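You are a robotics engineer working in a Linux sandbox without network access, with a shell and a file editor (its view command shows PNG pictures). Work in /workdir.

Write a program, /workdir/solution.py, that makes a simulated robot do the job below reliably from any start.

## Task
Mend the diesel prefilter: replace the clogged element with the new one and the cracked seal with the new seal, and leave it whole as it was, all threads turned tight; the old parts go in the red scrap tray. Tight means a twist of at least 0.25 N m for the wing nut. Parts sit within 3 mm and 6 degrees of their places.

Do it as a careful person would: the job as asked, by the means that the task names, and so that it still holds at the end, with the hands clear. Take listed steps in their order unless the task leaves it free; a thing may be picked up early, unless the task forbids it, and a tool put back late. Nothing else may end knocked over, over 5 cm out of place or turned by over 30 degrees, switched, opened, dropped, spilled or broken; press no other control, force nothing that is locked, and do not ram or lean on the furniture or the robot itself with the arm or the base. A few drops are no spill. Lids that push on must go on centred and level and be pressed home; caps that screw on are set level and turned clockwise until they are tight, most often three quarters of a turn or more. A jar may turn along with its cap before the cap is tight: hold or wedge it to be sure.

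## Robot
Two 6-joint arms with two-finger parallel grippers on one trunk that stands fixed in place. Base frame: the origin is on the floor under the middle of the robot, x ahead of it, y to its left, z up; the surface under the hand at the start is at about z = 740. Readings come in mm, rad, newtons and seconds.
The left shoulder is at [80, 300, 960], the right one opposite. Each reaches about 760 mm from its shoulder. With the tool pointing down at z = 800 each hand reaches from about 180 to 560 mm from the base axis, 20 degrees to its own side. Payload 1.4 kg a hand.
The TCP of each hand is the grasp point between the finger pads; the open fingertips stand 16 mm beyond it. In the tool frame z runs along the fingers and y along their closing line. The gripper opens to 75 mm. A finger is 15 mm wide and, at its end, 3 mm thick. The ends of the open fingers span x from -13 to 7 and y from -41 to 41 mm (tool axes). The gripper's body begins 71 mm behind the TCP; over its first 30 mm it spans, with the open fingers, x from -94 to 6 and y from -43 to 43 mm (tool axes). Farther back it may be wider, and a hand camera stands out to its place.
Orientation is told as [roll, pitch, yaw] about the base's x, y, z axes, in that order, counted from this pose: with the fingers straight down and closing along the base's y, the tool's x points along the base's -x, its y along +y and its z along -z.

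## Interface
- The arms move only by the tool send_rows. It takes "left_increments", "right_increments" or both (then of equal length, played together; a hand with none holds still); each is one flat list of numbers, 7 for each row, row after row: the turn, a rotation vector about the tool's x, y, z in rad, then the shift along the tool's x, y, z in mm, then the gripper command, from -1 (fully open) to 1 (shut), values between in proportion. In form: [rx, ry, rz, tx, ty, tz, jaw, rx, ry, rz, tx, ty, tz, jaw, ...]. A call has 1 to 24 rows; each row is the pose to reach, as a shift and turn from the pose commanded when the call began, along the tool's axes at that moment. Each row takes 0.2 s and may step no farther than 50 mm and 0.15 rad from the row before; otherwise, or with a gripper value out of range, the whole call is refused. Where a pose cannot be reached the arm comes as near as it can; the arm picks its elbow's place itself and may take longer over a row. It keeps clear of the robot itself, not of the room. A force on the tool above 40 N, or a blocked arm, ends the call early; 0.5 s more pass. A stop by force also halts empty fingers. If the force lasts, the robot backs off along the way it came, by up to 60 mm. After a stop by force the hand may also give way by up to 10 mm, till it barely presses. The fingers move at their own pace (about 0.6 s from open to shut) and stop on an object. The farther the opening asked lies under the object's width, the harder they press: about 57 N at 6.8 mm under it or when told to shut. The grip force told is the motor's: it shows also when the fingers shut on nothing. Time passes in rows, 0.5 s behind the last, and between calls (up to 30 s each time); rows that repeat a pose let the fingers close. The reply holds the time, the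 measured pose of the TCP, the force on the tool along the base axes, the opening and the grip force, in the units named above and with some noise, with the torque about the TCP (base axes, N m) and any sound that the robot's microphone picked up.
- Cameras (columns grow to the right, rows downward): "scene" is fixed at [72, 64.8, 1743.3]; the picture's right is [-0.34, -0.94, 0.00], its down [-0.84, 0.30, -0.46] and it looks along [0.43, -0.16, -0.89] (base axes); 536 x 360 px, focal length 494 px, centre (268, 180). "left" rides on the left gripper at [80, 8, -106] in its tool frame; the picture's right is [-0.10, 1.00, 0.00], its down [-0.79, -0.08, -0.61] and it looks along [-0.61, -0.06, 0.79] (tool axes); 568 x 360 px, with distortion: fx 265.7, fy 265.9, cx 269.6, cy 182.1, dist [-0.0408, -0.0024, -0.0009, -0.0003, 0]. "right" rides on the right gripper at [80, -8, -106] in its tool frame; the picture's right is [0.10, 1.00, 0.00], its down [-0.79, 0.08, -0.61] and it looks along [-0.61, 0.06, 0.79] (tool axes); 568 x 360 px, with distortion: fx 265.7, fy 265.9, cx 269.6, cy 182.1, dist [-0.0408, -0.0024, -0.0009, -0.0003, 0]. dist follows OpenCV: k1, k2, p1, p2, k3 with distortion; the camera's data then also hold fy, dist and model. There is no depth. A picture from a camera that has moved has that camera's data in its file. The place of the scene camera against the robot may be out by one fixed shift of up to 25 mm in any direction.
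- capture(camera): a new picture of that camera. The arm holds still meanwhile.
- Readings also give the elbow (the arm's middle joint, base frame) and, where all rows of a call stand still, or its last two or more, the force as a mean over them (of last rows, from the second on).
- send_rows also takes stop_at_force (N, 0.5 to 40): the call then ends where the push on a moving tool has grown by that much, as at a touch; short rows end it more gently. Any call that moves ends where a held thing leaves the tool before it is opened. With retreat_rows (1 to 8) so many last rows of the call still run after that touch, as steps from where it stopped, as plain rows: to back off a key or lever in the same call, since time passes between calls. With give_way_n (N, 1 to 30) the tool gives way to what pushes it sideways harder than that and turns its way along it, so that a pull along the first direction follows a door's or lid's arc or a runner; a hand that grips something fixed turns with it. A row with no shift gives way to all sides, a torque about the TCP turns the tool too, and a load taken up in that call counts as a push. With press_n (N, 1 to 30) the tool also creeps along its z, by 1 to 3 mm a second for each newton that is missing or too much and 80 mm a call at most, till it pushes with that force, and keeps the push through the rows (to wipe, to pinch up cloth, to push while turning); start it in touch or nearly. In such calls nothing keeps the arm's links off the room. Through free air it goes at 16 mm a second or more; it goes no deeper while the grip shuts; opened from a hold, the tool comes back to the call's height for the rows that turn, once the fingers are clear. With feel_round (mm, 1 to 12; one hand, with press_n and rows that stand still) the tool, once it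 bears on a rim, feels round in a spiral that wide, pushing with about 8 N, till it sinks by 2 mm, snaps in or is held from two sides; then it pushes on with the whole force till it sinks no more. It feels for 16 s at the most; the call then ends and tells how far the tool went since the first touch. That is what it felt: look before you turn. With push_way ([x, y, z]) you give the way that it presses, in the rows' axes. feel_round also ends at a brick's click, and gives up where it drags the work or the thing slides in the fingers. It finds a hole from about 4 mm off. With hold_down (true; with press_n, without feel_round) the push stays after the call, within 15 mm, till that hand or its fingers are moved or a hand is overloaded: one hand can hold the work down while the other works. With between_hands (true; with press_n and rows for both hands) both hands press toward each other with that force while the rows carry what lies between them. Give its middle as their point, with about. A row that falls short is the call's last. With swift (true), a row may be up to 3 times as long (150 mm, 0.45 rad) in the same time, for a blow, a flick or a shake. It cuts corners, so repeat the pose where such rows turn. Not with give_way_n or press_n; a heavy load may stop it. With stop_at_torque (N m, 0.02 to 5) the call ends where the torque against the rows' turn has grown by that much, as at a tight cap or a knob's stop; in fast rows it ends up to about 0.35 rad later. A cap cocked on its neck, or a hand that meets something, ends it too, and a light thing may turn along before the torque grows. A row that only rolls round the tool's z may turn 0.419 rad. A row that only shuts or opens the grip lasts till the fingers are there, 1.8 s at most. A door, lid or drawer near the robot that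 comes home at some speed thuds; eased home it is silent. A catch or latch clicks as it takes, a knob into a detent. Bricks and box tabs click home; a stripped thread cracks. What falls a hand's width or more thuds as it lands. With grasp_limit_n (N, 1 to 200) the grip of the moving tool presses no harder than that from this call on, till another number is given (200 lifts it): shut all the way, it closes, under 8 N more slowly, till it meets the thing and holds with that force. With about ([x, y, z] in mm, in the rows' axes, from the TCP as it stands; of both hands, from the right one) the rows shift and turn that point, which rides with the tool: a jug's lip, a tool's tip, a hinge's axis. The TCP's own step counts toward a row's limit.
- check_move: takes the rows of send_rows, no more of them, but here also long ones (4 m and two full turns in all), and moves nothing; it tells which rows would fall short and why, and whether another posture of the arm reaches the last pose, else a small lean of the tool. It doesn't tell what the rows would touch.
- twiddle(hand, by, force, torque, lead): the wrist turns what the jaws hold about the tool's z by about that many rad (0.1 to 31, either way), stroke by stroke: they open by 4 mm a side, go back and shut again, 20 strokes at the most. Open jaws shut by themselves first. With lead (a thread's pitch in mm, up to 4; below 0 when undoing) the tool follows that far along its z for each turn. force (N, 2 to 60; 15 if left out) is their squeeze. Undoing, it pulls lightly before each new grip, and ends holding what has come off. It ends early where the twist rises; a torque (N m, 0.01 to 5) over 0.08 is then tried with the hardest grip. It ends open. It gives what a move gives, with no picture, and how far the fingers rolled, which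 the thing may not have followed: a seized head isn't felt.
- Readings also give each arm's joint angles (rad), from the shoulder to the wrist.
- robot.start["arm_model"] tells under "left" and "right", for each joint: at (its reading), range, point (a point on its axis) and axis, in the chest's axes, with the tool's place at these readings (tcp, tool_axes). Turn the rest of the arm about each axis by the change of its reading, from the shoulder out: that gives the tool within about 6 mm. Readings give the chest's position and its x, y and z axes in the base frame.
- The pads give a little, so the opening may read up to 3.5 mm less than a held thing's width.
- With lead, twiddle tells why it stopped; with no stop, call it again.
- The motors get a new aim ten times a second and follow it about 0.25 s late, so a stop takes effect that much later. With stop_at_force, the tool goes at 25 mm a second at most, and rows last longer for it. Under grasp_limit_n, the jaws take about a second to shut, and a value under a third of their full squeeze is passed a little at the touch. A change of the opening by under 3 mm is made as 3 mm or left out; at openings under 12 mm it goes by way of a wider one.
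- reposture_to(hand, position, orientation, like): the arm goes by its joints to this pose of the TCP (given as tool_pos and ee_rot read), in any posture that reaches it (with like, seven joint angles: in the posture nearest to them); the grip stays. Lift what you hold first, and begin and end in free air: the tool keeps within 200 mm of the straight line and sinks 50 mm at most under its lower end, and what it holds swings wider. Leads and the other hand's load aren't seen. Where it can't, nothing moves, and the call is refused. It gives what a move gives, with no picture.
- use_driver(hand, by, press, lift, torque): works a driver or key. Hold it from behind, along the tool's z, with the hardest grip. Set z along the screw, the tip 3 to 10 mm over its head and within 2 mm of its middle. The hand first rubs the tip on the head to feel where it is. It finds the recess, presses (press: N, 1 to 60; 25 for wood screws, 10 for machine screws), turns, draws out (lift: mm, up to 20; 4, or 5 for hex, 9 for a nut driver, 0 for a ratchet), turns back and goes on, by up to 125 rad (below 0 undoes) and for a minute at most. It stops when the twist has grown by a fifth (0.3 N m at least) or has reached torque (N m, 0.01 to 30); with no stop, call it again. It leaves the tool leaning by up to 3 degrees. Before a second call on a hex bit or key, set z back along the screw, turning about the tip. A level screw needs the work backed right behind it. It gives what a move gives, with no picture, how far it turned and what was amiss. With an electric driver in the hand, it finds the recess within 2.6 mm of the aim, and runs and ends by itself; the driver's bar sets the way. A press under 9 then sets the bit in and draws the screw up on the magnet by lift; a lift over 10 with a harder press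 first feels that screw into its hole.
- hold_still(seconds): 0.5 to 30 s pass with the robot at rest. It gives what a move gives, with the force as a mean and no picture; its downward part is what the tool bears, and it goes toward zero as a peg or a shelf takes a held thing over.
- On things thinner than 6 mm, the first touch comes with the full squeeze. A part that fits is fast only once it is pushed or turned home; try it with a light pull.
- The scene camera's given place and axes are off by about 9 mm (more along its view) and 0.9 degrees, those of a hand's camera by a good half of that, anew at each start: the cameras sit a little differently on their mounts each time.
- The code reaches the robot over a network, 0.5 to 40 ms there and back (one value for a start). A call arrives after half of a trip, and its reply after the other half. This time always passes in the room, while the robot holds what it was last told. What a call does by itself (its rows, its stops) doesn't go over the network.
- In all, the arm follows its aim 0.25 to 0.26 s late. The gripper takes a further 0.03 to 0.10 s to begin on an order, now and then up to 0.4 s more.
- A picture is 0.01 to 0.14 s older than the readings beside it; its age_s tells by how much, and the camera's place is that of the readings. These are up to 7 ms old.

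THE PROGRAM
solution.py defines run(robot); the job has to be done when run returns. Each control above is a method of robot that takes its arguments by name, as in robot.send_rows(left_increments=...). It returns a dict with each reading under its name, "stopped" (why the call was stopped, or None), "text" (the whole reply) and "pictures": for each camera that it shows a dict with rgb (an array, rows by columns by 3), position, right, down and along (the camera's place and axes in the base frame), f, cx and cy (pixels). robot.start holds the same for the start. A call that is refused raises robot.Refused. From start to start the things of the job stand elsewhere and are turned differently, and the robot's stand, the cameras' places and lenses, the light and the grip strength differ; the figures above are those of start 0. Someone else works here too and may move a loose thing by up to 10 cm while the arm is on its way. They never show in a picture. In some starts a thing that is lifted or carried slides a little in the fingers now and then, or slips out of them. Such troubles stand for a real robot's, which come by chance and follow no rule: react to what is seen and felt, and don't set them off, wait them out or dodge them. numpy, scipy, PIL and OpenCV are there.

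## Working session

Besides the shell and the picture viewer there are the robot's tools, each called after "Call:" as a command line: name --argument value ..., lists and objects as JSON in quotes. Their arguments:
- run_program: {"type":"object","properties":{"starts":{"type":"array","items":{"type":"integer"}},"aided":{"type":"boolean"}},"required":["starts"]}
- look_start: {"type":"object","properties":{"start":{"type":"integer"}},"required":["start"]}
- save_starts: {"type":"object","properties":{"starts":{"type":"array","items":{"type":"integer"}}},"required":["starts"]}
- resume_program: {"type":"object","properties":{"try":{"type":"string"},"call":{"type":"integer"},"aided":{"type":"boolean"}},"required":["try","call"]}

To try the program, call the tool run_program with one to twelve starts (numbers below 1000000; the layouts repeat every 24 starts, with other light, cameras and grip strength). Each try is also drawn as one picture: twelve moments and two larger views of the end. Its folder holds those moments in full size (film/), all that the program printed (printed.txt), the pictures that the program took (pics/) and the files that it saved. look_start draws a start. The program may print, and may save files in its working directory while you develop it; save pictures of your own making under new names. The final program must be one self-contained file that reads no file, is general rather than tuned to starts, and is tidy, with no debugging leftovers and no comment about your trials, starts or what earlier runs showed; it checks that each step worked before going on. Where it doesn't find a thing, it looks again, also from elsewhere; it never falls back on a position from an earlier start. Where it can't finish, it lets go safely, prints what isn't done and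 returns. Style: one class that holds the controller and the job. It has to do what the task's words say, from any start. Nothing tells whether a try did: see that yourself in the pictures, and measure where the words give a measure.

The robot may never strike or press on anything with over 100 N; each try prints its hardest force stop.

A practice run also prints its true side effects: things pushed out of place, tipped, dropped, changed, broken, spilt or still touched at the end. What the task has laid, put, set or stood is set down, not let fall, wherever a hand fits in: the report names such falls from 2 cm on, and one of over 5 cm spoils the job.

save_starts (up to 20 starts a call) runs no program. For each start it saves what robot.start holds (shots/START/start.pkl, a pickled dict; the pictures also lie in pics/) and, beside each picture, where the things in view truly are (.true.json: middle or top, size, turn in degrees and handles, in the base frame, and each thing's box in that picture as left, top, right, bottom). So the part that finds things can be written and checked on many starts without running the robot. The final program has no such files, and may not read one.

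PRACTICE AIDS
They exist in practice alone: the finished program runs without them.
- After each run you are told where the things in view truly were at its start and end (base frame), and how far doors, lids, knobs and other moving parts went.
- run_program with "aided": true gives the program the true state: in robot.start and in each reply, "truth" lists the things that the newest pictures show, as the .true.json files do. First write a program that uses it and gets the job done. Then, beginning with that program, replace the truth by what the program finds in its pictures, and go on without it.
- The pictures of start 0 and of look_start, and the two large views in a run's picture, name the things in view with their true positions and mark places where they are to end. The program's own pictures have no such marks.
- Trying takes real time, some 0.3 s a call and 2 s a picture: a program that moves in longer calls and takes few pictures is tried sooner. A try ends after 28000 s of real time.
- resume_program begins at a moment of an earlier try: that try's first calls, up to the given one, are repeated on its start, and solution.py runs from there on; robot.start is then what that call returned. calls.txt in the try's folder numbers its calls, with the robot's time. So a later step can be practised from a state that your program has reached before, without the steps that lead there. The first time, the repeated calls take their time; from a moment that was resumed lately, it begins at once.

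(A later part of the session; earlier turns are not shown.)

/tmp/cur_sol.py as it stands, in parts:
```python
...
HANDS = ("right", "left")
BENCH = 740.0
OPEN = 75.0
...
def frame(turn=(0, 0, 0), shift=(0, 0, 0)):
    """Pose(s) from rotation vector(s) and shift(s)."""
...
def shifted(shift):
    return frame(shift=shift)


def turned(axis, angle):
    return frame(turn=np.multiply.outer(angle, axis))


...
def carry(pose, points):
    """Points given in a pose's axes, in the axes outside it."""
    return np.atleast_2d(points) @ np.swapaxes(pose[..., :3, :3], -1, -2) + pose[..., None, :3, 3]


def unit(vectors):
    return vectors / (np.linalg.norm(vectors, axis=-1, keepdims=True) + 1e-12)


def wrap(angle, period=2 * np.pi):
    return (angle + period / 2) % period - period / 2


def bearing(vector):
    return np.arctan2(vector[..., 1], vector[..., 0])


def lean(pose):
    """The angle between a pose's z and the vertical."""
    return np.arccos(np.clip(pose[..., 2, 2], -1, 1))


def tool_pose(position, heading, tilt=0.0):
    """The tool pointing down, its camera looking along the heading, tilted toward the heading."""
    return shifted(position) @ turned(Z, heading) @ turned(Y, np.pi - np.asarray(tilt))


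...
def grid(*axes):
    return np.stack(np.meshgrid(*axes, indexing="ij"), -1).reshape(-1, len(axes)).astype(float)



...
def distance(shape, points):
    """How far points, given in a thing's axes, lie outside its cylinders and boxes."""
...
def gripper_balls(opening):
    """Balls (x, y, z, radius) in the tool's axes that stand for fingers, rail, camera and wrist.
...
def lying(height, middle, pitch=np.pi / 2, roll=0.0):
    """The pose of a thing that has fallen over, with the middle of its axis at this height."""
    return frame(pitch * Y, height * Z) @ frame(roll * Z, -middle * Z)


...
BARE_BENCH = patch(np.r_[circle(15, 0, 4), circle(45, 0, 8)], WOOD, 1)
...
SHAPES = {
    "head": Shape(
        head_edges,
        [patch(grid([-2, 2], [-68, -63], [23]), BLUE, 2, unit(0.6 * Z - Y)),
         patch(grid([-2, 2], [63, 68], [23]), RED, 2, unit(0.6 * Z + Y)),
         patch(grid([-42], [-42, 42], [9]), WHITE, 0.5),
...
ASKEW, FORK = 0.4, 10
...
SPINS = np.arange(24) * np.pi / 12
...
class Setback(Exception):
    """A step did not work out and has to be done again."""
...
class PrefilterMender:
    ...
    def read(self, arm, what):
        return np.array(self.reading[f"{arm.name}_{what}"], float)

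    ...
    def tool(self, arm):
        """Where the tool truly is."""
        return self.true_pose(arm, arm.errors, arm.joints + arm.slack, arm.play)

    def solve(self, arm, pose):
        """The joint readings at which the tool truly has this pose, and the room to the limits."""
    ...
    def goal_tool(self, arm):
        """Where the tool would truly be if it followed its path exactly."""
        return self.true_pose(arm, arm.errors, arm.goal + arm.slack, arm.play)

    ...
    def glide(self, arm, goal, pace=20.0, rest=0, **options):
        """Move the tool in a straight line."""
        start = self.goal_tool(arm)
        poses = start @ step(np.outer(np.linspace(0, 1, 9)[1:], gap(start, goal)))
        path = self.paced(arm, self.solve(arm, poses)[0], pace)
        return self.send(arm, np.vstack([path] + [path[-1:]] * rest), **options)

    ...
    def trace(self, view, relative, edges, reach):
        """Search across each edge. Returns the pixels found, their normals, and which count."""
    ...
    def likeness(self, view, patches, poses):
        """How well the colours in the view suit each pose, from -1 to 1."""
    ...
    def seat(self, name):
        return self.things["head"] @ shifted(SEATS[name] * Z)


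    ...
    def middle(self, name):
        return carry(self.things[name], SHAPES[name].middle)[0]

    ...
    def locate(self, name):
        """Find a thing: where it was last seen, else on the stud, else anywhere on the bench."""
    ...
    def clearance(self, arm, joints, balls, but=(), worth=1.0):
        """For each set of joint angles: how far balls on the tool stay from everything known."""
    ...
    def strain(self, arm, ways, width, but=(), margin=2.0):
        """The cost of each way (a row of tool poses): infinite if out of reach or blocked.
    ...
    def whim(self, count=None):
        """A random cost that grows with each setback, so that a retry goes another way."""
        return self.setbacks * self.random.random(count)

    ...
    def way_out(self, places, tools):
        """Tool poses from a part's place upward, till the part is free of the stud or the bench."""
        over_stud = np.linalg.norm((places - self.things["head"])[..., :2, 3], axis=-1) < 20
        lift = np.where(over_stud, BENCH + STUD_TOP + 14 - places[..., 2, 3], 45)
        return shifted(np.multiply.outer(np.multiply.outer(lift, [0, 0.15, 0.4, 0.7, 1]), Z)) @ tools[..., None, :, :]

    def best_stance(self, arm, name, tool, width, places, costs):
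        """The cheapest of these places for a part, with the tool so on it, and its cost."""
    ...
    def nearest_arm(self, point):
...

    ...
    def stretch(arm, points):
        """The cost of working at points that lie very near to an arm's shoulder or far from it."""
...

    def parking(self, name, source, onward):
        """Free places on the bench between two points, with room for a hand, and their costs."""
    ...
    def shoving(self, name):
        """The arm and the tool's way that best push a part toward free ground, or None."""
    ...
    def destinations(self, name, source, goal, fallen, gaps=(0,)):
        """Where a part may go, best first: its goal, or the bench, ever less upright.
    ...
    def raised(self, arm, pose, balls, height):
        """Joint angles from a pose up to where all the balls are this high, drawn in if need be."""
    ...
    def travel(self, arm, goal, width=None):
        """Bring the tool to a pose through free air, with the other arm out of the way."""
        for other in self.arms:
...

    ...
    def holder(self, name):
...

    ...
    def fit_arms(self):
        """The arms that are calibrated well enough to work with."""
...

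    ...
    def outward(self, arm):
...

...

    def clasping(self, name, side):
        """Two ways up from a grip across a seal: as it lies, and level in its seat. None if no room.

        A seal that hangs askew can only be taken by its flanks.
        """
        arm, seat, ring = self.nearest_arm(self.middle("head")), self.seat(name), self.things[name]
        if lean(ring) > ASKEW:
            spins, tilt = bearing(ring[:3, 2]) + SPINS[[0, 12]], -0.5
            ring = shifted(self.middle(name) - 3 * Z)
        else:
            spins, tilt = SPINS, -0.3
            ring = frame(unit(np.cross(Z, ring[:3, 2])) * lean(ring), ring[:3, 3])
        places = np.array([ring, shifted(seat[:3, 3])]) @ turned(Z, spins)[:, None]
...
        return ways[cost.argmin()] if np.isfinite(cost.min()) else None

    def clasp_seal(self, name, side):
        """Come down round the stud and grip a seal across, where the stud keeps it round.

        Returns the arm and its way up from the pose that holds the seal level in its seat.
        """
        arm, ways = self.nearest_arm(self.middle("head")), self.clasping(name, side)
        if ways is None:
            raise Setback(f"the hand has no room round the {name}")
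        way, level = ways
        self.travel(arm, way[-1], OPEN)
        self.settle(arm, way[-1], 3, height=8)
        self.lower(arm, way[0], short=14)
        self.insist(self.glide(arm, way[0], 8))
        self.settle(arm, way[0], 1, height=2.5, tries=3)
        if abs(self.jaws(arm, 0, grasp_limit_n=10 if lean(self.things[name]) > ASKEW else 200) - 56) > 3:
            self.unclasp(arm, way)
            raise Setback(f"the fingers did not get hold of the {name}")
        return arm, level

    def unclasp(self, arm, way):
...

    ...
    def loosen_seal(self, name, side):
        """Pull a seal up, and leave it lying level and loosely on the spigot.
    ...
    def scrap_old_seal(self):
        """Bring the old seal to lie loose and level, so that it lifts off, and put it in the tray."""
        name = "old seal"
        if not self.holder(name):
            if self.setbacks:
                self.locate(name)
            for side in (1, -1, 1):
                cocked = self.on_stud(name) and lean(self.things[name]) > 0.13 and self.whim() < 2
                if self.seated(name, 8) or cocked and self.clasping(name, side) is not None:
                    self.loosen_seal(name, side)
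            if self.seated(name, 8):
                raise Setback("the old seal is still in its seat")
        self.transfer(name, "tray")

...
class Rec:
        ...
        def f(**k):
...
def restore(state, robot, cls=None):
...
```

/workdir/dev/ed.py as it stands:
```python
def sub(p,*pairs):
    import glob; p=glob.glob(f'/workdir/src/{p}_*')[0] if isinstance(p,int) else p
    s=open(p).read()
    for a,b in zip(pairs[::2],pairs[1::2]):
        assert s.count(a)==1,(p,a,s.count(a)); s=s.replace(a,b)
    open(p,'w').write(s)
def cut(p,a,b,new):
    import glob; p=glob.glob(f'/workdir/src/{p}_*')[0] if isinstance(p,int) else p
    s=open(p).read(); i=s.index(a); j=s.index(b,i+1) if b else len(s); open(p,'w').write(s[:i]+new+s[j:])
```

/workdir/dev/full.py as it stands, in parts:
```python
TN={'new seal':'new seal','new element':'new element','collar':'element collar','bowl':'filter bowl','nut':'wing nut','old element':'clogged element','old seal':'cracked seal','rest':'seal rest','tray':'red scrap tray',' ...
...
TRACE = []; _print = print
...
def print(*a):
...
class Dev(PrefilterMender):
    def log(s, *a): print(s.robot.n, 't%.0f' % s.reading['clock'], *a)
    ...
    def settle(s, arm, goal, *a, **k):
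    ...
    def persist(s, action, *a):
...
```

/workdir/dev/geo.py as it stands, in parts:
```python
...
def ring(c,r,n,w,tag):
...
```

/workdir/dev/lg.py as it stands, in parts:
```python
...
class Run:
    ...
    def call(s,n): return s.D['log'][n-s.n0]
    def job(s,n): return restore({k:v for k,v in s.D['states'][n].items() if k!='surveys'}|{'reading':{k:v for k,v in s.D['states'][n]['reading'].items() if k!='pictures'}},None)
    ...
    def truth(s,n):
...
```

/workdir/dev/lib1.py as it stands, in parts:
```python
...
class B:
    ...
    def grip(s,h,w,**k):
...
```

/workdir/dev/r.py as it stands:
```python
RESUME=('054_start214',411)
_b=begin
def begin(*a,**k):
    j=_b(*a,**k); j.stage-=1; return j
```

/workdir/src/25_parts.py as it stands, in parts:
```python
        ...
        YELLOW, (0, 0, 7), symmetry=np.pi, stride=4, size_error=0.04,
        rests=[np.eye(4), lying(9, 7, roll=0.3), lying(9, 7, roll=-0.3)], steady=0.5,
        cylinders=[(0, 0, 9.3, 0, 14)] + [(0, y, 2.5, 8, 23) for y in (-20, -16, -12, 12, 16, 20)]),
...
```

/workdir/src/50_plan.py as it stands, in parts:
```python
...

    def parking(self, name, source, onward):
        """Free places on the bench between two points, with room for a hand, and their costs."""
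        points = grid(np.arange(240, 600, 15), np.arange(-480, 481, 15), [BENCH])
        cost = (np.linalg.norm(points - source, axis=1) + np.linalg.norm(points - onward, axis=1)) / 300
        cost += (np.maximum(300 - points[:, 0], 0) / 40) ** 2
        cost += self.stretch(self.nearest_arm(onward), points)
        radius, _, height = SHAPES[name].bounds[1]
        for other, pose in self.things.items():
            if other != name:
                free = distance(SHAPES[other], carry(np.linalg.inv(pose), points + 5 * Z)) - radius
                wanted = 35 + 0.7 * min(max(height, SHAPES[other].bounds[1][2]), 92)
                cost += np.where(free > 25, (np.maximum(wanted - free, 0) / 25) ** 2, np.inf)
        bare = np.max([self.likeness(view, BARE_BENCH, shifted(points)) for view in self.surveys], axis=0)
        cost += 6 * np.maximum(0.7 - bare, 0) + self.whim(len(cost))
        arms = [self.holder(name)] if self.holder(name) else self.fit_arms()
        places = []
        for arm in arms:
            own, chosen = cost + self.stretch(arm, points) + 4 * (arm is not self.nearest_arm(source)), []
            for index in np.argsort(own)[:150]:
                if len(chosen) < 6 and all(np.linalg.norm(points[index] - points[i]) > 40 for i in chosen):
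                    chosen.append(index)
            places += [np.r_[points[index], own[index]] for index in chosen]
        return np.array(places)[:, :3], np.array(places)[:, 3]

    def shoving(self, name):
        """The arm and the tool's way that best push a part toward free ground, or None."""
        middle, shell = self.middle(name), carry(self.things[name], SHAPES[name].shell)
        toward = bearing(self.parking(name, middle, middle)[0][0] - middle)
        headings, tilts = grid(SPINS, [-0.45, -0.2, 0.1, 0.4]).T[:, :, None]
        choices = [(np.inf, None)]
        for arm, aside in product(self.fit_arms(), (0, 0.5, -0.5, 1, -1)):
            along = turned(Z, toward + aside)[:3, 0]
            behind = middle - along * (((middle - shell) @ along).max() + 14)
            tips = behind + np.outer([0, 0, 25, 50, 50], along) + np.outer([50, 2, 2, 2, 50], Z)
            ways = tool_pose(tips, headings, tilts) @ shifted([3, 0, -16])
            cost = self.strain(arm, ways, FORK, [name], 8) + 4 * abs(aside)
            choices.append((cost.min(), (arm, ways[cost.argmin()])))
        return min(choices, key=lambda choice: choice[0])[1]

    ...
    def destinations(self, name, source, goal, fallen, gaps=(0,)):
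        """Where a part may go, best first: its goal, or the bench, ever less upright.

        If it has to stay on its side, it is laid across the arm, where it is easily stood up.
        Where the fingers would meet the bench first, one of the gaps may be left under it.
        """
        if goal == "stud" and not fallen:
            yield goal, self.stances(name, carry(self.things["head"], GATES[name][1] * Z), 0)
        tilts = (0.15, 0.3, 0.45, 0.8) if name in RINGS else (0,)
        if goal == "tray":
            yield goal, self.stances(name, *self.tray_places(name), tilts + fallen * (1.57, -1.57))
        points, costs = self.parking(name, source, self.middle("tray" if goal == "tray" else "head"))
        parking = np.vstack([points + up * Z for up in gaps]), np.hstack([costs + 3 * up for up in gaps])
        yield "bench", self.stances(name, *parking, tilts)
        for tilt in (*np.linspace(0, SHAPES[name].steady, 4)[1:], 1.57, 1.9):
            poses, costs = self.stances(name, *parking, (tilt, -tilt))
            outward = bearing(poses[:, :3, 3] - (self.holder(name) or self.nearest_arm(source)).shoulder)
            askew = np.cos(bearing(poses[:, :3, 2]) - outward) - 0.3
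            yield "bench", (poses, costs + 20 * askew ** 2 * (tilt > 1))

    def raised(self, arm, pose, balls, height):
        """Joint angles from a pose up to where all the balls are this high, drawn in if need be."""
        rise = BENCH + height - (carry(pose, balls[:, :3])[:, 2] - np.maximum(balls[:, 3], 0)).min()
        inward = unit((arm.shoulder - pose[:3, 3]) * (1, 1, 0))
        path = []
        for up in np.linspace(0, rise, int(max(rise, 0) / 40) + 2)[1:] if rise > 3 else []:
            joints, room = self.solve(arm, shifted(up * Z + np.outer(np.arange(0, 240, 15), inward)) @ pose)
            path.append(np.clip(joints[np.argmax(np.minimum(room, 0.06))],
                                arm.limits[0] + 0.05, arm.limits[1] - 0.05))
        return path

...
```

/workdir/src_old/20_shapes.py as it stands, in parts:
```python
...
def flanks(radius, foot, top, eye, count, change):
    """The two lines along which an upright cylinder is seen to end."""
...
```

```bash
cd /workdir/dev; cat > p8.py <<'E'
# ideal chains of moves that stand a fallen part up
from lg import *
import re,time,collections
name=sys.argv[1]; rng=np.random.default_rng(1); t0=time.time(); C=collections.Counter(); S=SHAPES[name]
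def lay(p,yaw,rest): return frame(yaw*Z,[*p[:2],BENCH])@shifted(carry(rest,S.middle)[0]*(-1,-1,0))@rest
for run in sorted(sum([glob.glob(f'/workdir/runs/{p}') for p in sys.argv[3:]],[])):
    L=[l for l in open(run+'/trace.txt') if re.match(rf'\d+ \S+ PICK {name} ',l)]
    if len(L)<1+(name in('bowl','collar')): continue
    R=Run(run.split('/')[-1]); j=restore(R.D['states'][int(L[-1].split()[0])],None); del R; park=j.middle(name); H=j.things['head'][:3,3]; j.setbacks=0; k=0; rng=np.random.default_rng(int(run[-3:])); r2=np.random.default_rng(0)
    while k<int(sys.argv[2]):
        p=H+min(rng.uniform(.3,1.4),1)*(park-H)+rng.normal(0,30,3); P=lay(p,rng.uniform(-np.pi,np.pi),S.rests[rng.integers(1,len(S.rests))])
        if min(distance(SHAPES[o],carry(np.linalg.inv(q)@P,S.shell)).min() for o,q in j.things.items() if o!=name)<0: continue
        k+=1; s=''; log=[]
        for _ in range(5):
            j.things[name]=P; log.append((*j.middle(name)[:2].round().astype(int).tolist(),round(np.degrees(bearing(P[:3,2])))))
            for lv,(w,st) in enumerate(j.destinations(name,j.middle(name),'stud',True)):
                plan=j.plan(name,w,*st)
                if plan: break
            if not plan:
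                sh=j.shoving(name); s+='S' if sh else 'X'
                if not sh: break
                P=shifted((sh[1][3]-sh[1][1])[:3,3]*.8)@P; continue
            s+=str(lv); Q=j.best_stance(plan.arm,name,plan.grip.tool,plan.grip.gape,*st)[1]
            if lv<4: break
            P=lay(carry(Q,S.middle)[0],0,S.rests[r2.integers(1,3) if name=='nut' else 1]); P=lay(carry(Q,S.middle)[0],bearing(Q[:3,2])-bearing(P[:3,2]),S.rests[r2.integers(1,3) if name=='nut' else 1])
        C[s]+=1
        if s[-1] not in '0123': print(run[-3:],s,log,flush=True)
print(name,dict(C),'%.0fs'%(time.time()-t0))
E
cat > par <<'E'
#!/bin/bash
# par 'cmd1' 'cmd2'
cd /workdir/dev; export OMP_NUM_THREADS=1 OPENBLAS_NUM_THREADS=1; (bash -c "$1" > /tmp/o1 2>&1 & sleep 2; bash -c "$2" > /tmp/o2 2>&1; wait); cat /tmp/o1 /tmp/o2
E
chmod +x par; ./par "timeout 560 python3 p8.py nut 4 '053_*'" "timeout 560 python3 p8.py nut 4 '054_*'"
```

```text
192 44444 [(415, -118, -35), (345, -135, -45), (345, -135, -45), (345, -135, -45), (345, -135, -45)]
198 44444 [(258, 16, 103), (285, -15, -135), (285, -15, -15), (285, -15, -15), (285, -15, -15)]
201 S4444 [(393, 10, 2), (357, -7, 2), (300, -60, -30), (300, -60, -30), (300, -60, -30)]
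206 44444 [(359, 42, 38), (315, 45, 30), (315, 45, 30), (315, 45, 30), (315, 45, 30)]
nut {'1': 19, '41': 7, '44444': 3, '2': 6, '43': 2, '3': 5, '42': 3, 'S4444': 1, 'S442': 1, '44443': 1} 198s
207 44444 [(281, 44, -4), (255, 45, 15), (255, 45, 15), (255, 45, 15), (255, 45, 15)]
207 44444 [(293, 50, -58), (255, 15, 15), (255, 15, 15), (255, 15, 15), (255, 15, 15)]
212 44444 [(263, -125, 115), (285, -90, 120), (285, -90, 120), (285, -90, 120), (285, -90, 120)]
212 44444 [(355, -107, 109), (285, -90, 120), (285, -90, 120), (285, -90, 120), (285, -90, 120)]
214 X [(216, 28, -132)]
218 44444 [(276, 64, -123), (300, 60, 30), (300, 60, 30), (300, 60, 30), (300, 60, 30)]
nut {'3': 7, '44444': 5, '441': 1, '41': 12, '2': 3, '42': 2, '1': 13, 'S41': 1, '43': 2, 'X': 1, '443': 1} 199s
```

```bash
cd /workdir/dev; cat > /tmp/e.py <<'E'
import sys; sys.path.insert(0,'/workdir/dev')
from ed import *
cut(50,'    def parking(','    def shoving(','''    def parking(self, name, source, onward, roomy=False):
        """Free places on the bench between two points, with room for a hand, and their costs.

        Roomy ones, for standing a fallen part up, lie farther from things and from each other.
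        """
        points = grid(np.arange(240, 600, 15), np.arange(-480, 481, 15), [BENCH])
        cost = (np.linalg.norm(points - source, axis=1) + np.linalg.norm(points - onward, axis=1)) / 300
        cost += (np.maximum(300 + 40 * roomy - points[:, 0], 0) / 40) ** 2
        cost += self.stretch(self.nearest_arm(onward), points) + self.whim(len(cost))
        radius, _, height = SHAPES[name].bounds[1]
        for other, pose in self.things.items():
            if other != name:
                free = distance(SHAPES[other], carry(np.linalg.inv(pose), points + 5 * Z)) - radius
                wanted = 35 + 45 * roomy + 0.7 * min(max(height, SHAPES[other].bounds[1][2]), 92)
                cost += np.where(free > 25, (np.maximum(wanted - free, 0) / 25) ** 2, np.inf)
        bare = np.max([self.likeness(view, BARE_BENCH, shifted(points)) for view in self.surveys], axis=0)
        cost += 6 * np.maximum(0.7 - bare, 0)
        places, costs = [], []
        for arm in [self.holder(name)] if self.holder(name) else self.fit_arms():
            own = cost + self.stretch(arm, points) + 4 * (arm is not self.nearest_arm(source))
            for _ in range(6):
                places.append(points[own.argmin()])
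                costs.append(own.min())
                own[np.linalg.norm(points - places[-1], axis=1) < 40 + 30 * roomy] = np.inf
        return np.array(places), np.array(costs)

''')
sub(50,'''        toward = bearing(self.parking(name, middle, middle)[0][0] - middle)
''','''        places, costs = self.parking(name, middle, middle)
        toward = bearing(places[costs.argmin()] - middle)
''','''self.middle("tray" if goal == "tray" else "head"))''','''self.middle("tray" if goal == "tray" else "head"), fallen)''')
E
python3 /tmp/e.py; ./par "timeout 560 python3 p8.py nut 4 '053_*'" "timeout 560 python3 p8.py nut 4 '054_*'"
```

```text
nut {'1': 19, '41': 13, '2': 6, '3': 5, '441': 1, 'S41': 1, 'S43': 1, '43': 2} 137s
214 X [(216, 28, -132)]
nut {'3': 7, '41': 18, '43': 3, '2': 3, '1': 13, 'S43': 1, 'X': 1, '42': 2} 146s
```

```bash
cd /workdir/dev; ./mk full.py r.py
```

```text
(no output)
```

Call:
resume_program --try "054_start214" --call 411 --aided true

```text
start 214: the program ran to its end; ended at 1123 s after 221 calls; force stops 0; side effects: none; picture: runs/067_start214/film.png
truly, at the start (base frame, mm): new seal middle [299.0, -80.0, 755.0], turned -85.0 degrees; new element middle [386.0, -62.0, 770.0], turned 20.0 degrees; filter bowl middle [400.0, 50.0, 842.0], turned -90.0 degrees; wing nut middle [400.0, 50.0, 899.0], turned -90.0 degrees; clogged element middle [400.0, 50.0, 833.0], turned -90.0 degrees; cracked seal middle [400.0, 50.0, 793.0], turned -90.0 degrees; scrap top [400.0, 320.0, 744.0], turned -90.0 degrees; red scrap tray middle [400.0, 320.0, 755.0], turned -90.0 degrees; seal rest middle [299.0, -80.0, 746.0], turned -85.0 degrees; leaflet middle [670.0, -60.0, 873.0], turned -81.0 degrees
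truly, at the end (base frame, mm): new seal middle [400.0, 50.0, 793.0], turned -153.0 degrees; new element middle [400.0, 50.0, 833.0], turned -119.0 degrees; element collar middle [400.0, 50.0, 872.0], turned 131.0 degrees; filter bowl middle [400.0, 50.0, 842.0], turned -6.0 degrees; wing nut middle [400.0, 50.0, 900.0], turned 140.0 degrees; clogged element middle [402.0, 369.0, 774.0], turned -18.0 degrees; cracked seal middle [403.0, 294.0, 747.0], turned -15.0 degrees; scrap top [400.0, 320.0, 744.0], turned -90.0 degrees; red scrap tray middle [400.0, 320.0, 755.0], turned -90.0 degrees; seal rest middle [291.0, -80.0, 746.0], turned -84.0 degrees
t=1122 Setback: no hand can get at the nut | Setback: no hand can get at the nut | Setback: the nut has slipped out of the fingers | Setback: the nut or something near it has moved | The filter is mended.
```

```bash
cd /workdir; grep -v "STEP\|spot nut\|onstud" runs/067_start214/trace.txt | cut -c1-130 | head -40; cd dev; ./par "timeout 280 python3 p8.py bowl 3 '053_*'; timeout 280 python3 p8.py 'new element' 3 '053_*'" "timeout 560 python3 p8.py collar 4 '054_*'"
```

```text
414 t677 measure nut True [0.74 0.82 40] at [-157.9    2.6    9.1] lean 90 err [ 0.1 -1.4  0.1] tilt 90 yawerr -35
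Setback: no hand can get at the nut
417 t681 measure nut True [0.74 0.76 37] at [-157.9    2.6    9.1] lean 90 err [ 0.1 -1.4  0.1] tilt 90 yawerr -34
Setback: no hand can get at the nut
429 t704 measure nut True [0.85 0.69 43] at [-152.2  -32.9    9. ] lean 90 err [-0.2 -1.9  0. ] tilt 90 yawerr -34
429 t704 PICK nut left grip 18 cost 20.5
432 t709 measure nut True [0.89 0.71 44] at [-152.5  -32.4    9. ] lean 90 err [-0.5 -1.4  0. ] tilt 90 yawerr -35
437 t716 picked 44.3
441 t728 load nut [0.31 0.69 42] change 2.6 7 open 44.2 at [-94.8 437.3  50.2] lean 90 err [-1.8  1.3 -4.3] tilt 91 yawerr -42
445 t738 load nut [0.45 0.78 49] change 0.1 0 open 44.2 at [-97.9 442.9  52.1] lean 90 err [ 0.1 -2.1 -3.9] tilt 89 yawerr 11
448 t742 let go nut off [-0.1 -1.4 -2.3] F [-0.9 -0.8  4.3]
455 t751 measure nut True [0.73 0.75 39] at [-98.1 444.7   9.1] lean 90 err [-0.1 -1.3  0.1] tilt 90 yawerr -34
455 t751 PICK nut left grip 9 cost 16.9
458 t759 measure nut True [0.74 0.63 32] at [-99.2 444.4   9.1] lean 90 err [-1.2 -1.6  0.1] tilt 90 yawerr -35
464 t766 picked 44.3
467 t773 load nut [0.29 0.78 39] change 1.5 2 open 44.3 at [-68.2 435.8  55.8] lean 10 err [-0.2 -2.2 -1.2] tilt 12 yawerr 14
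468 t776 !! stopped in row 3 (left hand): the held thing left the tool; the commanded pose i @ set_down/lower/glide
Setback: the nut has slipped out of the fingers
474 t785 measure nut False [0.77 0.42 28] at [-89.4 463.5   9.7] lean 0 err [-6.4 -3.5  0.7] tilt 128 yawerr -16
477 t790 measure nut False [0.97 0.52 35] at [-89.4 463.5   9.7] lean 0 err [-6.4 -3.5  0.7] tilt 128 yawerr -17
480 t795 measure nut True [0.76 0.74 35] at [-85.5 468.2   8.9] lean 90 err [-2.5  1.2 -0.1] tilt 128 yawerr -37
480 t795 PICK nut left grip 9 cost 21.1
484 t805 measure nut True [0.94 0.69 43] at [-84.8 465.4   8.4] lean 51 err [-1.8 -1.6 -0.6] tilt 128 yawerr -16
488 t812 picked 44.2
491 t818 load nut [0.14 0.25 13] change 0.0 0 open 44.2 at [-68.6 437.9  56.6] lean 10 err [1.4 3.9 3.6] tilt 52 yawerr 21
494 t822 let go nut off [6.  3.1 2.9] F [-0.5 -0.3  2.7]
501 t829 measure nut True [0.93 0.68 44] at [-63.8 440.2  12. ] lean 0 err [-4.8 -2.8  3. ] tilt 90 yawerr 15
501 t829 PICK nut left grip 0 cost 8.3
504 t834 measure nut False [0.87 0.31 21] at [-63.8 440.2  12. ] lean 0 err [-4.8 -2.8  3. ] tilt 90 yawerr 15
Setback: the nut or something near it has moved
507 t837 measure nut False [0.88 0.48 30] at [-63.8 440.2  12. ] lean 0 err [-4.8 -2.8  3. ] tilt 90 yawerr 15
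510 t841 measure nut True [0.90 0.80 53] at [-60.5 442.9   8.9] lean 90 err [-1.5 -0.1 -0.1] tilt 90 yawerr -22
510 t841 PICK nut left grip 10 cost 20.5
513 t848 measure nut True [0.69 0.52 26] at [-61.3 442.2   8.9] lean 90 err [-2.3 -0.8 -0.1] tilt 90 yawerr -22
518 t855 picked 44.3
521 t861 load nut [0.24 0.82 41] change 1.3 6 open 44.3 at [-69.3 436.8  55.5] lean 15 err [-3.3 -2.2 -1. ] tilt 19 yawerr 13
524 t864 load nut [0.44 0.70 35] change 0.2 1 open 44.3 at [-67.4 439.8  59.4] lean 18 err [-3.4 -2.2 -0.6] tilt 23 yawerr 14
526 t868 let go nut off [3.1 0.3 2.6] F [-1.2 -0.8  2.8]
533 t875 measure nut True [0.95 0.94 60] at [-63.4 436.7  11.4] lean 0 err [-0.4 -0.3 -0.1] tilt 0 yawerr 0
533 t875 PICK nut left grip 0 cost 6.7
bowl {'0': 32, '1': 3, '3': 1} 44s
205 44444 [(252, -119, 144), (240, -75, 120), (240, -75, 120), (240, -75, 120), (240, -75, 120)]
205 S4444 [(202, 4, 129), (219, -32, 129), (240, -75, 120), (240, -75, 120), (240, -75, 120)]
new element {'0': 20, '41': 3, '1': 5, '40': 5, '42': 1, '44444': 1, 'S4444': 1} 87s
210 SS444 [(255, -2, -174), (276, 32, -174), (298, 65, -174), (255, 75, -120), (255, 75, -120)]
215 54444 [(275, 128, -16), (270, 90, -105), (270, 90, -120), (270, 90, -120), (270, 90, -120)]
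215 54444 [(250, 119, -101), (255, -135, -120), (270, 90, 135), (270, 90, -120), (270, 90, -120)]
215 54444 [(305, 147, -176), (270, 90, -105), (270, 90, -120), (270, 90, -120), (270, 90, -120)]
215 54444 [(240, 135, -58), (255, -135, -120), (270, 90, 135), (270, 90, -120), (270, 90, -120)]
collar {'42': 7, '2': 11, '52': 18, 'S52': 1, 'SS444': 1, '3': 2, '53': 3, '54444': 4, '542': 1} 171s
```

```bash
cd /workdir/dev; cat > /tmp/e.py <<'E'
import sys; sys.path.insert(0,'/workdir/dev')
from ed import *
cut(50,'            outward = bearing(poses','    def raised(','''            if tilt > 1:
                ways = tool_pose(carry(poses, SHAPES[name].middle) + 8 * Z,
                                 np.add.outer(bearing(poses[:, :3, 2]), [-0.15, 0.15]), -0.45)
                taking = [self.strain(arm, ways, 58, [name]) for arm in self.fit_arms()]
                costs = costs + np.minimum(3 * np.min(taking, axis=0), 30)
            yield "bench", (poses, costs)

''')
sub(50,'it is laid across the arm, where it is easily stood up.','it is laid so that a hand can best stand it up next.')
E
python3 /tmp/e.py; ./par "timeout 280 python3 p8.py nut 4 '054_*'; timeout 280 python3 p8.py 'new element' 3 '053_*'" "timeout 560 python3 p8.py collar 4 '054_*';  timeout 280 python3 p8.py nut 4 '053_*'"
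```

```text
214 X [(216, 28, -132)]
nut {'3': 7, '41': 20, '2': 3, '1': 13, 'S41': 1, 'X': 1, '42': 3} 166s
new element {'0': 20, '40': 10, '1': 5, 'S40': 1} 79s
collar {'42': 7, '2': 11, '52': 26, 'S52': 1, 'SS42': 1, '3': 2} 175s
nut {'1': 19, '41': 16, '2': 6, '3': 5, 'S41': 2} 148s
```

```bash
cd /workdir/dev; grep -n -A4 "^def lying" ../src/2*.py; cat > /tmp/e.py <<'E'
import sys; sys.path.insert(0,'/workdir/dev')
from ed import *
sub(25,'lying(9, 7, roll=-0.3)], steady=0.5,','lying(9, 7, roll=-0.3), lying(11.8, 7, 2.23)], steady=0.5,')
E
python3 /tmp/e.py; cat > x3.py <<'E'
LIMIT = 14
class X3(Dev):
    def skew(s, n, rng):
        s.setbacks = 0; arm, way = s.clasp_seal(n, 1); s.glide(arm, shifted(24 * Z) @ way[0], 12); a = rng.random() * 7; r = rng.uniform(4, 8)
        s.settle(arm, shifted([r * np.cos(a), r * np.sin(a), 22]) @ way[0], 0.8, 7 * Z, 1.5); s.unclasp(arm, way); s.last_seen = s.middle(n); del s.things[n]; s.locate(n)
    def mend(s):
        for st in [(s.survey,), (s.take_off_nut,), (s.transfer, 'bowl', 'bench'), (s.transfer, 'collar', 'bench'), (s.transfer, 'old element', 'tray'), (s.loosen_seal, 'old seal', 1)]: s.persist(*st)
        out = []; n = 'old seal'; rng = np.random.default_rng(int(s.reading['clock'] * 10)); tilt = lambda: s.robot.truth[TN[n]]['tilt']
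        try:
            for i in range(3):
                if tilt() < 20: s.skew(n, rng)
                t = tilt()
                try: s.loosen_seal(n, (1, -1)[i % 2]); out.append(f'{t}>{tilt()}')
                except Setback as e: out.append(f'{t}>{str(e)[:24]}')
            if tilt() < 20: s.skew(n, rng)
            out.append(f'scrap {tilt()} {s.persist(s.scrap_old_seal)}'); n = 'new seal'
            s.persist(s.transfer, n, 'stud'); s.skew(n, rng)
            out.append(f'fit {tilt()} {s.persist(s.fit_new_seal)}')
        finally: _print(*out, sep=' | '); TRACE.append(' '.join(out))
Dev = X3
E
./mk full.py x3.py
```

```text
../src/25_parts.py:140:def lying(height, middle, pitch=np.pi / 2, roll=0.0):
../src/25_parts.py-141-    """The pose of a thing that has fallen over, with the middle of its axis at this height."""
../src/25_parts.py-142-    return frame(pitch * Y, height * Z) @ frame(roll * Z, -middle * Z)
../src/25_parts.py-143-
../src/25_parts.py-144-
```

Call:
run_program --starts '[189,192,193,195,206,202]' --aided true

```text
start 189: the program ran to its end; ended at 689 s after 430 calls; force stops 0; side effects: none; picture: runs/068_start189/film.png
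truly, at the start (base frame, mm): new seal middle [323.0, -180.0, 755.0], turned -51.0 degrees; new element middle [521.0, -103.0, 770.0], turned -171.0 degrees; element collar middle [450.0, -50.0, 872.0], turned -90.0 degrees; filter bowl middle [450.0, -50.0, 842.0], turned -90.0 degrees; wing nut middle [450.0, -50.0, 899.0], turned -90.0 degrees; clogged element middle [450.0, -50.0, 833.0], turned -90.0 degrees; cracked seal middle [450.0, -50.0, 793.0], turned -90.0 degrees; scrap top [450.0, 220.0, 744.0], turned -90.0 degrees; red scrap tray middle [450.0, 220.0, 755.0], turned -90.0 degrees; seal rest middle [323.0, -180.0, 746.0], turned -51.0 degrees; leaflet middle [673.0, -9.0, 873.0], turned -87.0 degrees
truly, at the end (base frame, mm): new seal middle [450.0, -50.0, 793.0], turned -7.0 degrees; new element middle [521.0, -103.0, 770.0], turned -171.0 degrees; element collar middle [284.0, 23.0, 749.0], turned -47.0 degrees; filter bowl middle [459.0, -255.0, 786.0], turned 28.0 degrees; wing nut middle [297.0, -53.0, 752.0], turned -2.0 degrees; clogged element middle [449.0, 264.0, 774.0], turned -2.0 degrees; cracked seal middle [454.0, 192.0, 747.0], turned 127.0 degrees; scrap top [450.0, 220.0, 744.0], turned -90.0 degrees; seal rest middle [323.0, -180.0, 746.0], turned -51.0 degrees; leaflet middle [673.0, -9.0, 873.0], turned -87.0 degrees; red scrap tray middle [450.0, 220.0, 755.0], turned -90.0 degrees
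39>the hand has no room rou | 39>the hand has no room rou | 39>the hand has no room rou | scrap 39 True | fit 35 True
t=689 Setback: the new seal hung askew

start 192: the program ran to its end; ended at 660 s after 391 calls; force stops 0; side effects: none; picture: runs/068_start192/film.png
truly, at the start (base frame, mm): new seal middle [472.0, -271.0, 755.0], turned -96.0 degrees; new element middle [381.0, -235.0, 770.0], turned 101.0 degrees; element collar middle [500.0, -150.0, 872.0], turned -90.0 degrees; filter bowl middle [500.0, -150.0, 842.0], turned -90.0 degrees; wing nut middle [500.0, -150.0, 899.0], turned -90.0 degrees; clogged element middle [500.0, -150.0, 833.0], turned -90.0 degrees; cracked seal middle [500.0, -150.0, 793.0], turned -90.0 degrees; scrap top [500.0, 120.0, 744.0], turned -90.0 degrees; seal rest middle [472.0, -271.0, 746.0], turned -96.0 degrees; red scrap tray middle [500.0, 120.0, 755.0], turned -90.0 degrees; leaflet middle [735.0, -116.0, 873.0], turned -79.0 degrees
truly, at the end (base frame, mm): new seal middle [500.0, -150.0, 793.0], turned -128.0 degrees; new element middle [381.0, -235.0, 770.0], turned 101.0 degrees; element collar middle [345.0, -39.0, 749.0], turned 133.0 degrees; filter bowl middle [361.0, -378.0, 786.0], turned 27.0 degrees; wing nut middle [337.0, -128.0, 752.0], turned -1.0 degrees; clogged element middle [499.0, 129.0, 774.0], turned 58.0 degrees; cracked seal middle [518.0, 65.0, 747.0], turned -49.0 degrees; scrap top [500.0, 120.0, 744.0], turned -90.0 degrees; seal rest middle [470.0, -270.0, 746.0], turned -97.0 degrees; leaflet middle [735.0, -116.0, 873.0], turned -79.0 degrees; red scrap tray middle [500.0, 120.0, 755.0], turned -90.0 degrees
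39>the hand has no room rou | 39>the hand has no room rou | 39>the hand has no room rou | scrap 39 True | fit 39 True
t=660 Setback: no hand can get at the old seal | Setback: the new seal hung askew

start 193: the program ran to its end; ended at 609 s after 369 calls; force stops 0; side effects: none; picture: runs/068_start193/film.png
truly, at the start (base frame, mm): new seal middle [419.0, -300.0, 755.0], turned -125.0 degrees; new element middle [442.0, -158.0, 770.0], turned 75.0 degrees; filter bowl middle [400.0, -50.0, 842.0], turned -90.0 degrees; wing nut middle [400.0, -50.0, 899.0], turned -90.0 degrees; clogged element middle [400.0, -50.0, 833.0], turned -90.0 degrees; cracked seal middle [400.0, -50.0, 793.0], turned -90.0 degrees; scrap top [400.0, 220.0, 744.0], turned -90.0 degrees; seal rest middle [419.0, -300.0, 746.0], turned -125.0 degrees; red scrap tray middle [400.0, 220.0, 755.0], turned -90.0 degrees; leaflet middle [666.0, -55.0, 873.0], turned -91.0 degrees
truly, at the end (base frame, mm): new seal middle [400.0, -50.0, 793.0], turned -108.0 degrees; new element middle [442.0, -158.0, 770.0], turned 75.0 degrees; element collar middle [273.0, 91.0, 749.0], turned -48.0 degrees; clogged element middle [400.0, 268.0, 774.0], turned 162.0 degrees; cracked seal middle [386.0, 171.0, 747.0], turned 42.0 degrees; scrap top [400.0, 220.0, 744.0], turned -90.0 degrees; leaflet middle [666.0, -55.0, 873.0], turned -91.0 degrees; red scrap tray middle [400.0, 220.0, 755.0], turned -90.0 degrees
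38>the hand has no room rou | 38>the hand has no room rou | 38>the hand has no room rou | scrap 38 True | fit 20 True
t=609

start 195: the program ran to its end; ended at 638 s after 397 calls; force stops 0; side effects: none; picture: runs/068_start195/film.png
truly, at the start (base frame, mm): new seal middle [270.0, -262.0, 755.0], turned -112.0 degrees; new element middle [286.0, -176.0, 770.0], turned 70.0 degrees; element collar middle [400.0, -100.0, 872.0], turned -90.0 degrees; filter bowl middle [400.0, -100.0, 842.0], turned -90.0 degrees; wing nut middle [400.0, -100.0, 899.0], turned -90.0 degrees; clogged element middle [400.0, -100.0, 833.0], turned -90.0 degrees; cracked seal middle [400.0, -100.0, 793.0], turned -90.0 degrees; scrap top [400.0, 170.0, 744.0], turned -90.0 degrees; red scrap tray middle [400.0, 170.0, 755.0], turned -90.0 degrees; seal rest middle [270.0, -262.0, 746.0], turned -112.0 degrees; leaflet middle [652.0, -167.0, 873.0], turned -74.0 degrees
truly, at the end (base frame, mm): new seal middle [400.0, -100.0, 793.0], turned 39.0 degrees; new element middle [286.0, -176.0, 770.0], turned 70.0 degrees; element collar middle [482.0, -289.0, 749.0], turned -85.0 degrees; filter bowl middle [383.0, -414.0, 786.0], turned -130.0 degrees; wing nut middle [386.0, -281.0, 752.0], turned -24.0 degrees; clogged element middle [381.0, 123.0, 774.0], turned -70.0 degrees; cracked seal middle [382.0, 193.0, 747.0], turned -80.0 degrees; seal rest middle [270.0, -263.0, 746.0], turned -112.0 degrees; leaflet middle [652.0, -167.0, 873.0], turned -74.0 degrees; red scrap tray middle [400.0, 170.0, 755.0], turned -90.0 degrees
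39>the hand has no room rou | 39>the hand has no room rou | 39>the hand has no room rou | scrap 39 True | fit 39 True
t=638

start 206: the program ran to its end; ended at 632 s after 378 calls; force stops 0; side effects: none; picture: runs/068_start206/film.png
truly, at the start (base frame, mm): new seal middle [273.0, -70.0, 755.0], turned -122.0 degrees; new element middle [521.0, 61.0, 770.0], turned -180.0 degrees; element collar middle [450.0, 50.0, 872.0], turned -90.0 degrees; filter bowl middle [450.0, 50.0, 842.0], turned -90.0 degrees; wing nut middle [450.0, 50.0, 899.0], turned -90.0 degrees; clogged element middle [450.0, 50.0, 833.0], turned -90.0 degrees; cracked seal middle [450.0, 50.0, 793.0], turned -90.0 degrees; scrap top [450.0, 320.0, 744.0], turned -90.0 degrees; red scrap tray middle [450.0, 320.0, 755.0], turned -90.0 degrees; seal rest middle [273.0, -70.0, 746.0], turned -122.0 degrees; leaflet middle [720.0, 34.0, 873.0], turned -109.0 degrees
truly, at the end (base frame, mm): new seal middle [450.0, 50.0, 793.0], turned -179.0 degrees; new element middle [521.0, 61.0, 770.0], turned -180.0 degrees; element collar middle [320.0, 303.0, 749.0], turned -59.0 degrees; filter bowl middle [280.0, 174.0, 786.0], turned 121.0 degrees; wing nut middle [295.0, 54.0, 752.0], turned 166.0 degrees; cracked seal middle [447.0, 295.0, 747.0], turned 1.0 degrees; seal rest middle [273.0, -70.0, 746.0], turned -122.0 degrees; leaflet middle [720.0, 34.0, 873.0], turned -109.0 degrees; red scrap tray middle [450.0, 320.0, 755.0], turned -90.0 degrees
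39>5 | 39>the hand has no room rou | 39>the hand has no room rou | scrap 39 True | fit 39 True
t=632 Setback: the new seal hung askew

start 202: the program ran to its end; ended at 608 s after 373 calls; force stops 0; side effects: none; picture: runs/068_start202/film.png
truly, at the start (base frame, mm): new seal middle [266.0, -325.0, 755.0], turned -100.0 degrees; new element middle [440.0, -109.0, 770.0], turned -172.0 degrees; element collar middle [350.0, -150.0, 872.0], turned -90.0 degrees; filter bowl middle [350.0, -150.0, 842.0], turned -90.0 degrees; wing nut middle [350.0, -150.0, 899.0], turned -90.0 degrees; clogged element middle [350.0, -150.0, 833.0], turned -90.0 degrees; cracked seal middle [350.0, -150.0, 793.0], turned -90.0 degrees; scrap top [350.0, 120.0, 744.0], turned -90.0 degrees; seal rest middle [266.0, -325.0, 746.0], turned -100.0 degrees; red scrap tray middle [350.0, 120.0, 755.0], turned -90.0 degrees; leaflet middle [624.0, -110.0, 873.0], turned -97.0 degrees
truly, at the end (base frame, mm): new seal middle [350.0, -150.0, 793.0], turned -155.0 degrees; new element middle [440.0, -109.0, 770.0], turned -172.0 degrees; element collar middle [484.0, -419.0, 749.0], turned -121.0 degrees; filter bowl middle [350.0, -463.0, 786.0], turned -120.0 degrees; wing nut middle [393.0, -327.0, 752.0], turned -45.0 degrees; clogged element middle [352.0, 76.0, 774.0], turned -59.0 degrees; cracked seal middle [331.0, 143.0, 747.0], turned -25.0 degrees; scrap top [350.0, 120.0, 744.0], turned -90.0 degrees; seal rest middle [264.0, -324.0, 746.0], turned -101.0 degrees; leaflet middle [624.0, -110.0, 873.0], turned -97.0 degrees; red scrap tray middle [350.0, 120.0, 755.0], turned -90.0 degrees
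39>the hand has no room rou | 39>the hand has no room rou | 39>the hand has no room rou | scrap 39 True | fit 39 True
t=608 Setback: something is in the hand's way | Setback: the new seal hung askew
```

```bash
cd /workdir/dev; cat > /tmp/a.py <<'E'
import sys; sys.path.insert(0,'/workdir/dev')
from lg import *
import re
for run in sorted(glob.glob('/workdir/runs/068_*')):
    n=[int(m[1]) for m in (re.match(r'(\d+) \S+ onstud old seal True.* lean (\d+) ',l) for l in open(run+'/trace.txt')) if m and int(m[2])>25][0]
    j=Run(run.split('/')[-1]).job(n); name='old seal'; ring=j.things[name]; j.setbacks=0
    print(run[-3:],'way %.0f'%np.degrees(bearing(ring[:3,2])),end=': ')
    for a in j.arms:
      for sp in bearing(ring[:3,2])+SPINS[[0,12]]:
        for tilt in (-.5,-.3,-.15):
          places=np.array([shifted(j.middle(name)-3*Z),shifted(j.seat(name)[:3,3])])@turned(Z,sp)
          w=j.way_out(places,places@tool_pose(3*Z,0,tilt)@shifted(-7*Z)).reshape(-1,4,4); q,room=j.solve(a,w); b=gripper_balls(OPEN); f=j.clearance(a,q,b,[name],np.interp(b[:,2],(-55,-14,12),(1,2,5)))
          if room.min()>-.1: print(a.name[0],'%.0f'%np.degrees(wrap(sp-j.outward(a))),tilt,'r%.2f f%.0f/%.0f'%(room.min(),f[:5].min(),f[5:].min()),end=' | ')
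    print()
E
python3 /tmp/a.py; grep -B4 "hand's way" ../runs/068_start202/trace.txt | cut -c1-150
```

```text
189 way 32: l -107 -0.5 r0.17 f7/18 | l -107 -0.3 r-0.07 f-4/6 | 
192 way 22: 
193 way 5: 
195 way 172: r -37 -0.15 r0.04 f-7/-3 | 
202 way 64: r 35 -0.3 r0.04 f16/6 | r 35 -0.15 r0.20 f7/-3 | l 123 -0.5 r0.14 f16/10 | l 123 -0.3 r0.11 f16/6 | 
206 way -104: l 109 -0.5 r0.37 f8/5 | l 109 -0.3 r0.31 f-4/6 | l 109 -0.15 r0.27 f-6/-3 | 
220 t362 == STEP scrap_old_seal
224 t371 measure tray True [0.61 0.93 55] at [ -0.5 271.4  17. ] lean 0 err [-0.5  1.4  2. ] tilt 0
227 t375 onstud old seal True [0.61 0.69 44] at [ 3.7 10.9 60.2] lean 40 err [-0.3  1.9  1.7] tilt 39
227 t375 PICK old seal right grip 0 cost 10.8
Setback: something is in the hand's way
```

```bash
cd /workdir/dev; cat > /tmp/e.py <<'E'
import sys; sys.path.insert(0,'/workdir/dev')
from ed import *
cut(70,'    def clasping','        self.travel(arm, way[-1], OPEN)','''    def clasping(self, name, side):
        """An arm and its two ways up from a grip across a seal: as it lies, and level in its seat.

        A seal that hangs askew can only be taken by its flanks. Returns None if there is no room.
        """
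        seat, ring, spins, tilts = self.seat(name), self.things[name], SPINS, [-0.3]
        if lean(ring) > ASKEW:
            spins, tilts = bearing(ring[:3, 2]) + SPINS[[0, 12]], [-0.3, -0.5, 1.1]
            ring = shifted(self.middle(name) - 3 * Z)
        else:
            ring = frame(unit(np.cross(Z, ring[:3, 2])) * lean(ring), ring[:3, 3])
        places = np.array([ring, shifted(seat[:3, 3])]) @ turned(Z, spins)[:, None]
        choices = [(np.inf, None)]
        for arm, tilt in product(self.fit_arms(), tilts):
            ways = self.way_out(places, places @ tool_pose(3 * Z, 0, tilt) @ shifted(-7 * Z))
            cost = self.strain(arm, ways.reshape(len(spins), -1, 4, 4), OPEN, [name])
            cost += 3 * wrap(spins - self.outward(arm) - 1.3 * side) ** 2
            cost += 30 * (arm is not self.nearest_arm(self.middle("head")))
            choices.append((cost.min(), (arm, *ways[cost.argmin()])))
        return min(choices, key=lambda choice: choice[0])[1]

    def clasp_seal(self, name, side):
        """Come down round the stud and grip a seal across, where the stud keeps it round.

        Returns the arm and its way up from the pose that holds the seal level in its seat.
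        """
        clasping = self.clasping(name, side)
        if not clasping:
            raise Setback(f"the hand has no room round the {name}")
        arm, way, level = clasping
''')
sub(70,' and self.clasping(name, side) is not None:',' and self.clasping(name, side):')
E
python3 /tmp/e.py; cat > /tmp/a.py <<'E'
import sys; sys.path.insert(0,'/workdir/dev')
from lg import *
import re
for run in sorted(glob.glob('/workdir/runs/068_*')):
    n=[int(m[1]) for m in (re.match(r'(\d+) \S+ onstud old seal True.* lean (\d+) ',l) for l in open(run+'/trace.txt')) if m and int(m[2])>25][0]
    R=Run(run.split('/')[-1]); j=R.job(n); name='old seal'; ring=j.things[name]; j.setbacks=0; H=shifted(j.things['head'][:3,3]); s=''
    for a in SPINS[::2]:
        j.things[name]=H@turned(Z,a-bearing(ring[:3,2]))@np.linalg.inv(H)@ring; c=j.clasping(name,1)
        w,st=next(j.destinations(name,j.middle(name),'tray',False))
        s+=' '+(c[0].name[0]+'%.0f'%(180-np.degrees(lean(c[1][0]))) if c else 'wall' if j.plan(name,w,*st) else 'XXX')
    print(run[-3:],s)
    if run.endswith('202'):
        for m in range(228,236):
            j=R.job(m); a=j.arms[HANDS.index('right')]; T=j.tool(a); print(m,(T[2,3]-740).round(),(j.goal_tool(a)[2,3]-740).round(),carry(np.linalg.inv(T),carry(j.things['head'],[135*Z,161*Z])).round().tolist(),j.read(a,'force'),[x[:130] for x in R.call(m)[2]['text'].split('\n') if 'reach' in x])
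E
python3 /tmp/a.py
```

```text
189  wall r63 wall r63 r29 r29 wall r63 wall r29 r29 r29
192  wall wall r63 r29 r29 r63 wall wall r63 r29 r29 r63
193  r63 r63 r63 r63 r17 r29 r63 r63 r63 r63 r17 r29
195  r63 wall r63 r63 r29 r29 r63 wall r63 r63 r29 r29
202  r63 r63 r63 r17 r29 r29 l63 wall r63 r29 r29 r29
228 260.0 260.0 [[52.0, 294.0, 118.0], [47.0, 294.0, 92.0]] [-0.7  1.  -0.2] []
229 199.0 199.0 [[-15.0, -21.0, 62.0], [-3.0, -19.0, 39.0]] [1.5 0.4 1.6] []
230 199.0 199.0 [[-15.0, -22.0, 62.0], [-3.0, -19.0, 39.0]] [-0.3  0.   0.7] []
231 199.0 200.0 [[-15.0, -20.0, 63.0], [-3.0, -17.0, 40.0]] [-0.3  0.   0.7] []
232 142.0 96.0 [[12.0, -14.0, 15.0], [26.0, -12.0, -7.0]] [-4.8  8.2 20.8] []
233 201.0 200.0 [[-15.0, -19.0, 65.0], [-3.0, -17.0, 42.0]] [-3.  -3.4 -2.2] []
234 201.0 200.0 [[-15.0, -19.0, 65.0], [-3.0, -17.0, 42.0]] [-0.1  0.1 -0.9] []
235 216.0 217.0 [[-23.0, -18.0, 78.0], [-10.0, -16.0, 55.0]] [-0.9 -0.8 -1.8] []
206  wall l63 r63 l29 l63 r29 wall l63 r63 l29 l63 l63
```

```bash
cd /workdir/dev; python3 -c "
from ed import *
sub(50,'3].T) > 20','3].T) > 22')"; ./mk full.py x3.py
```

```text
(no output)
```

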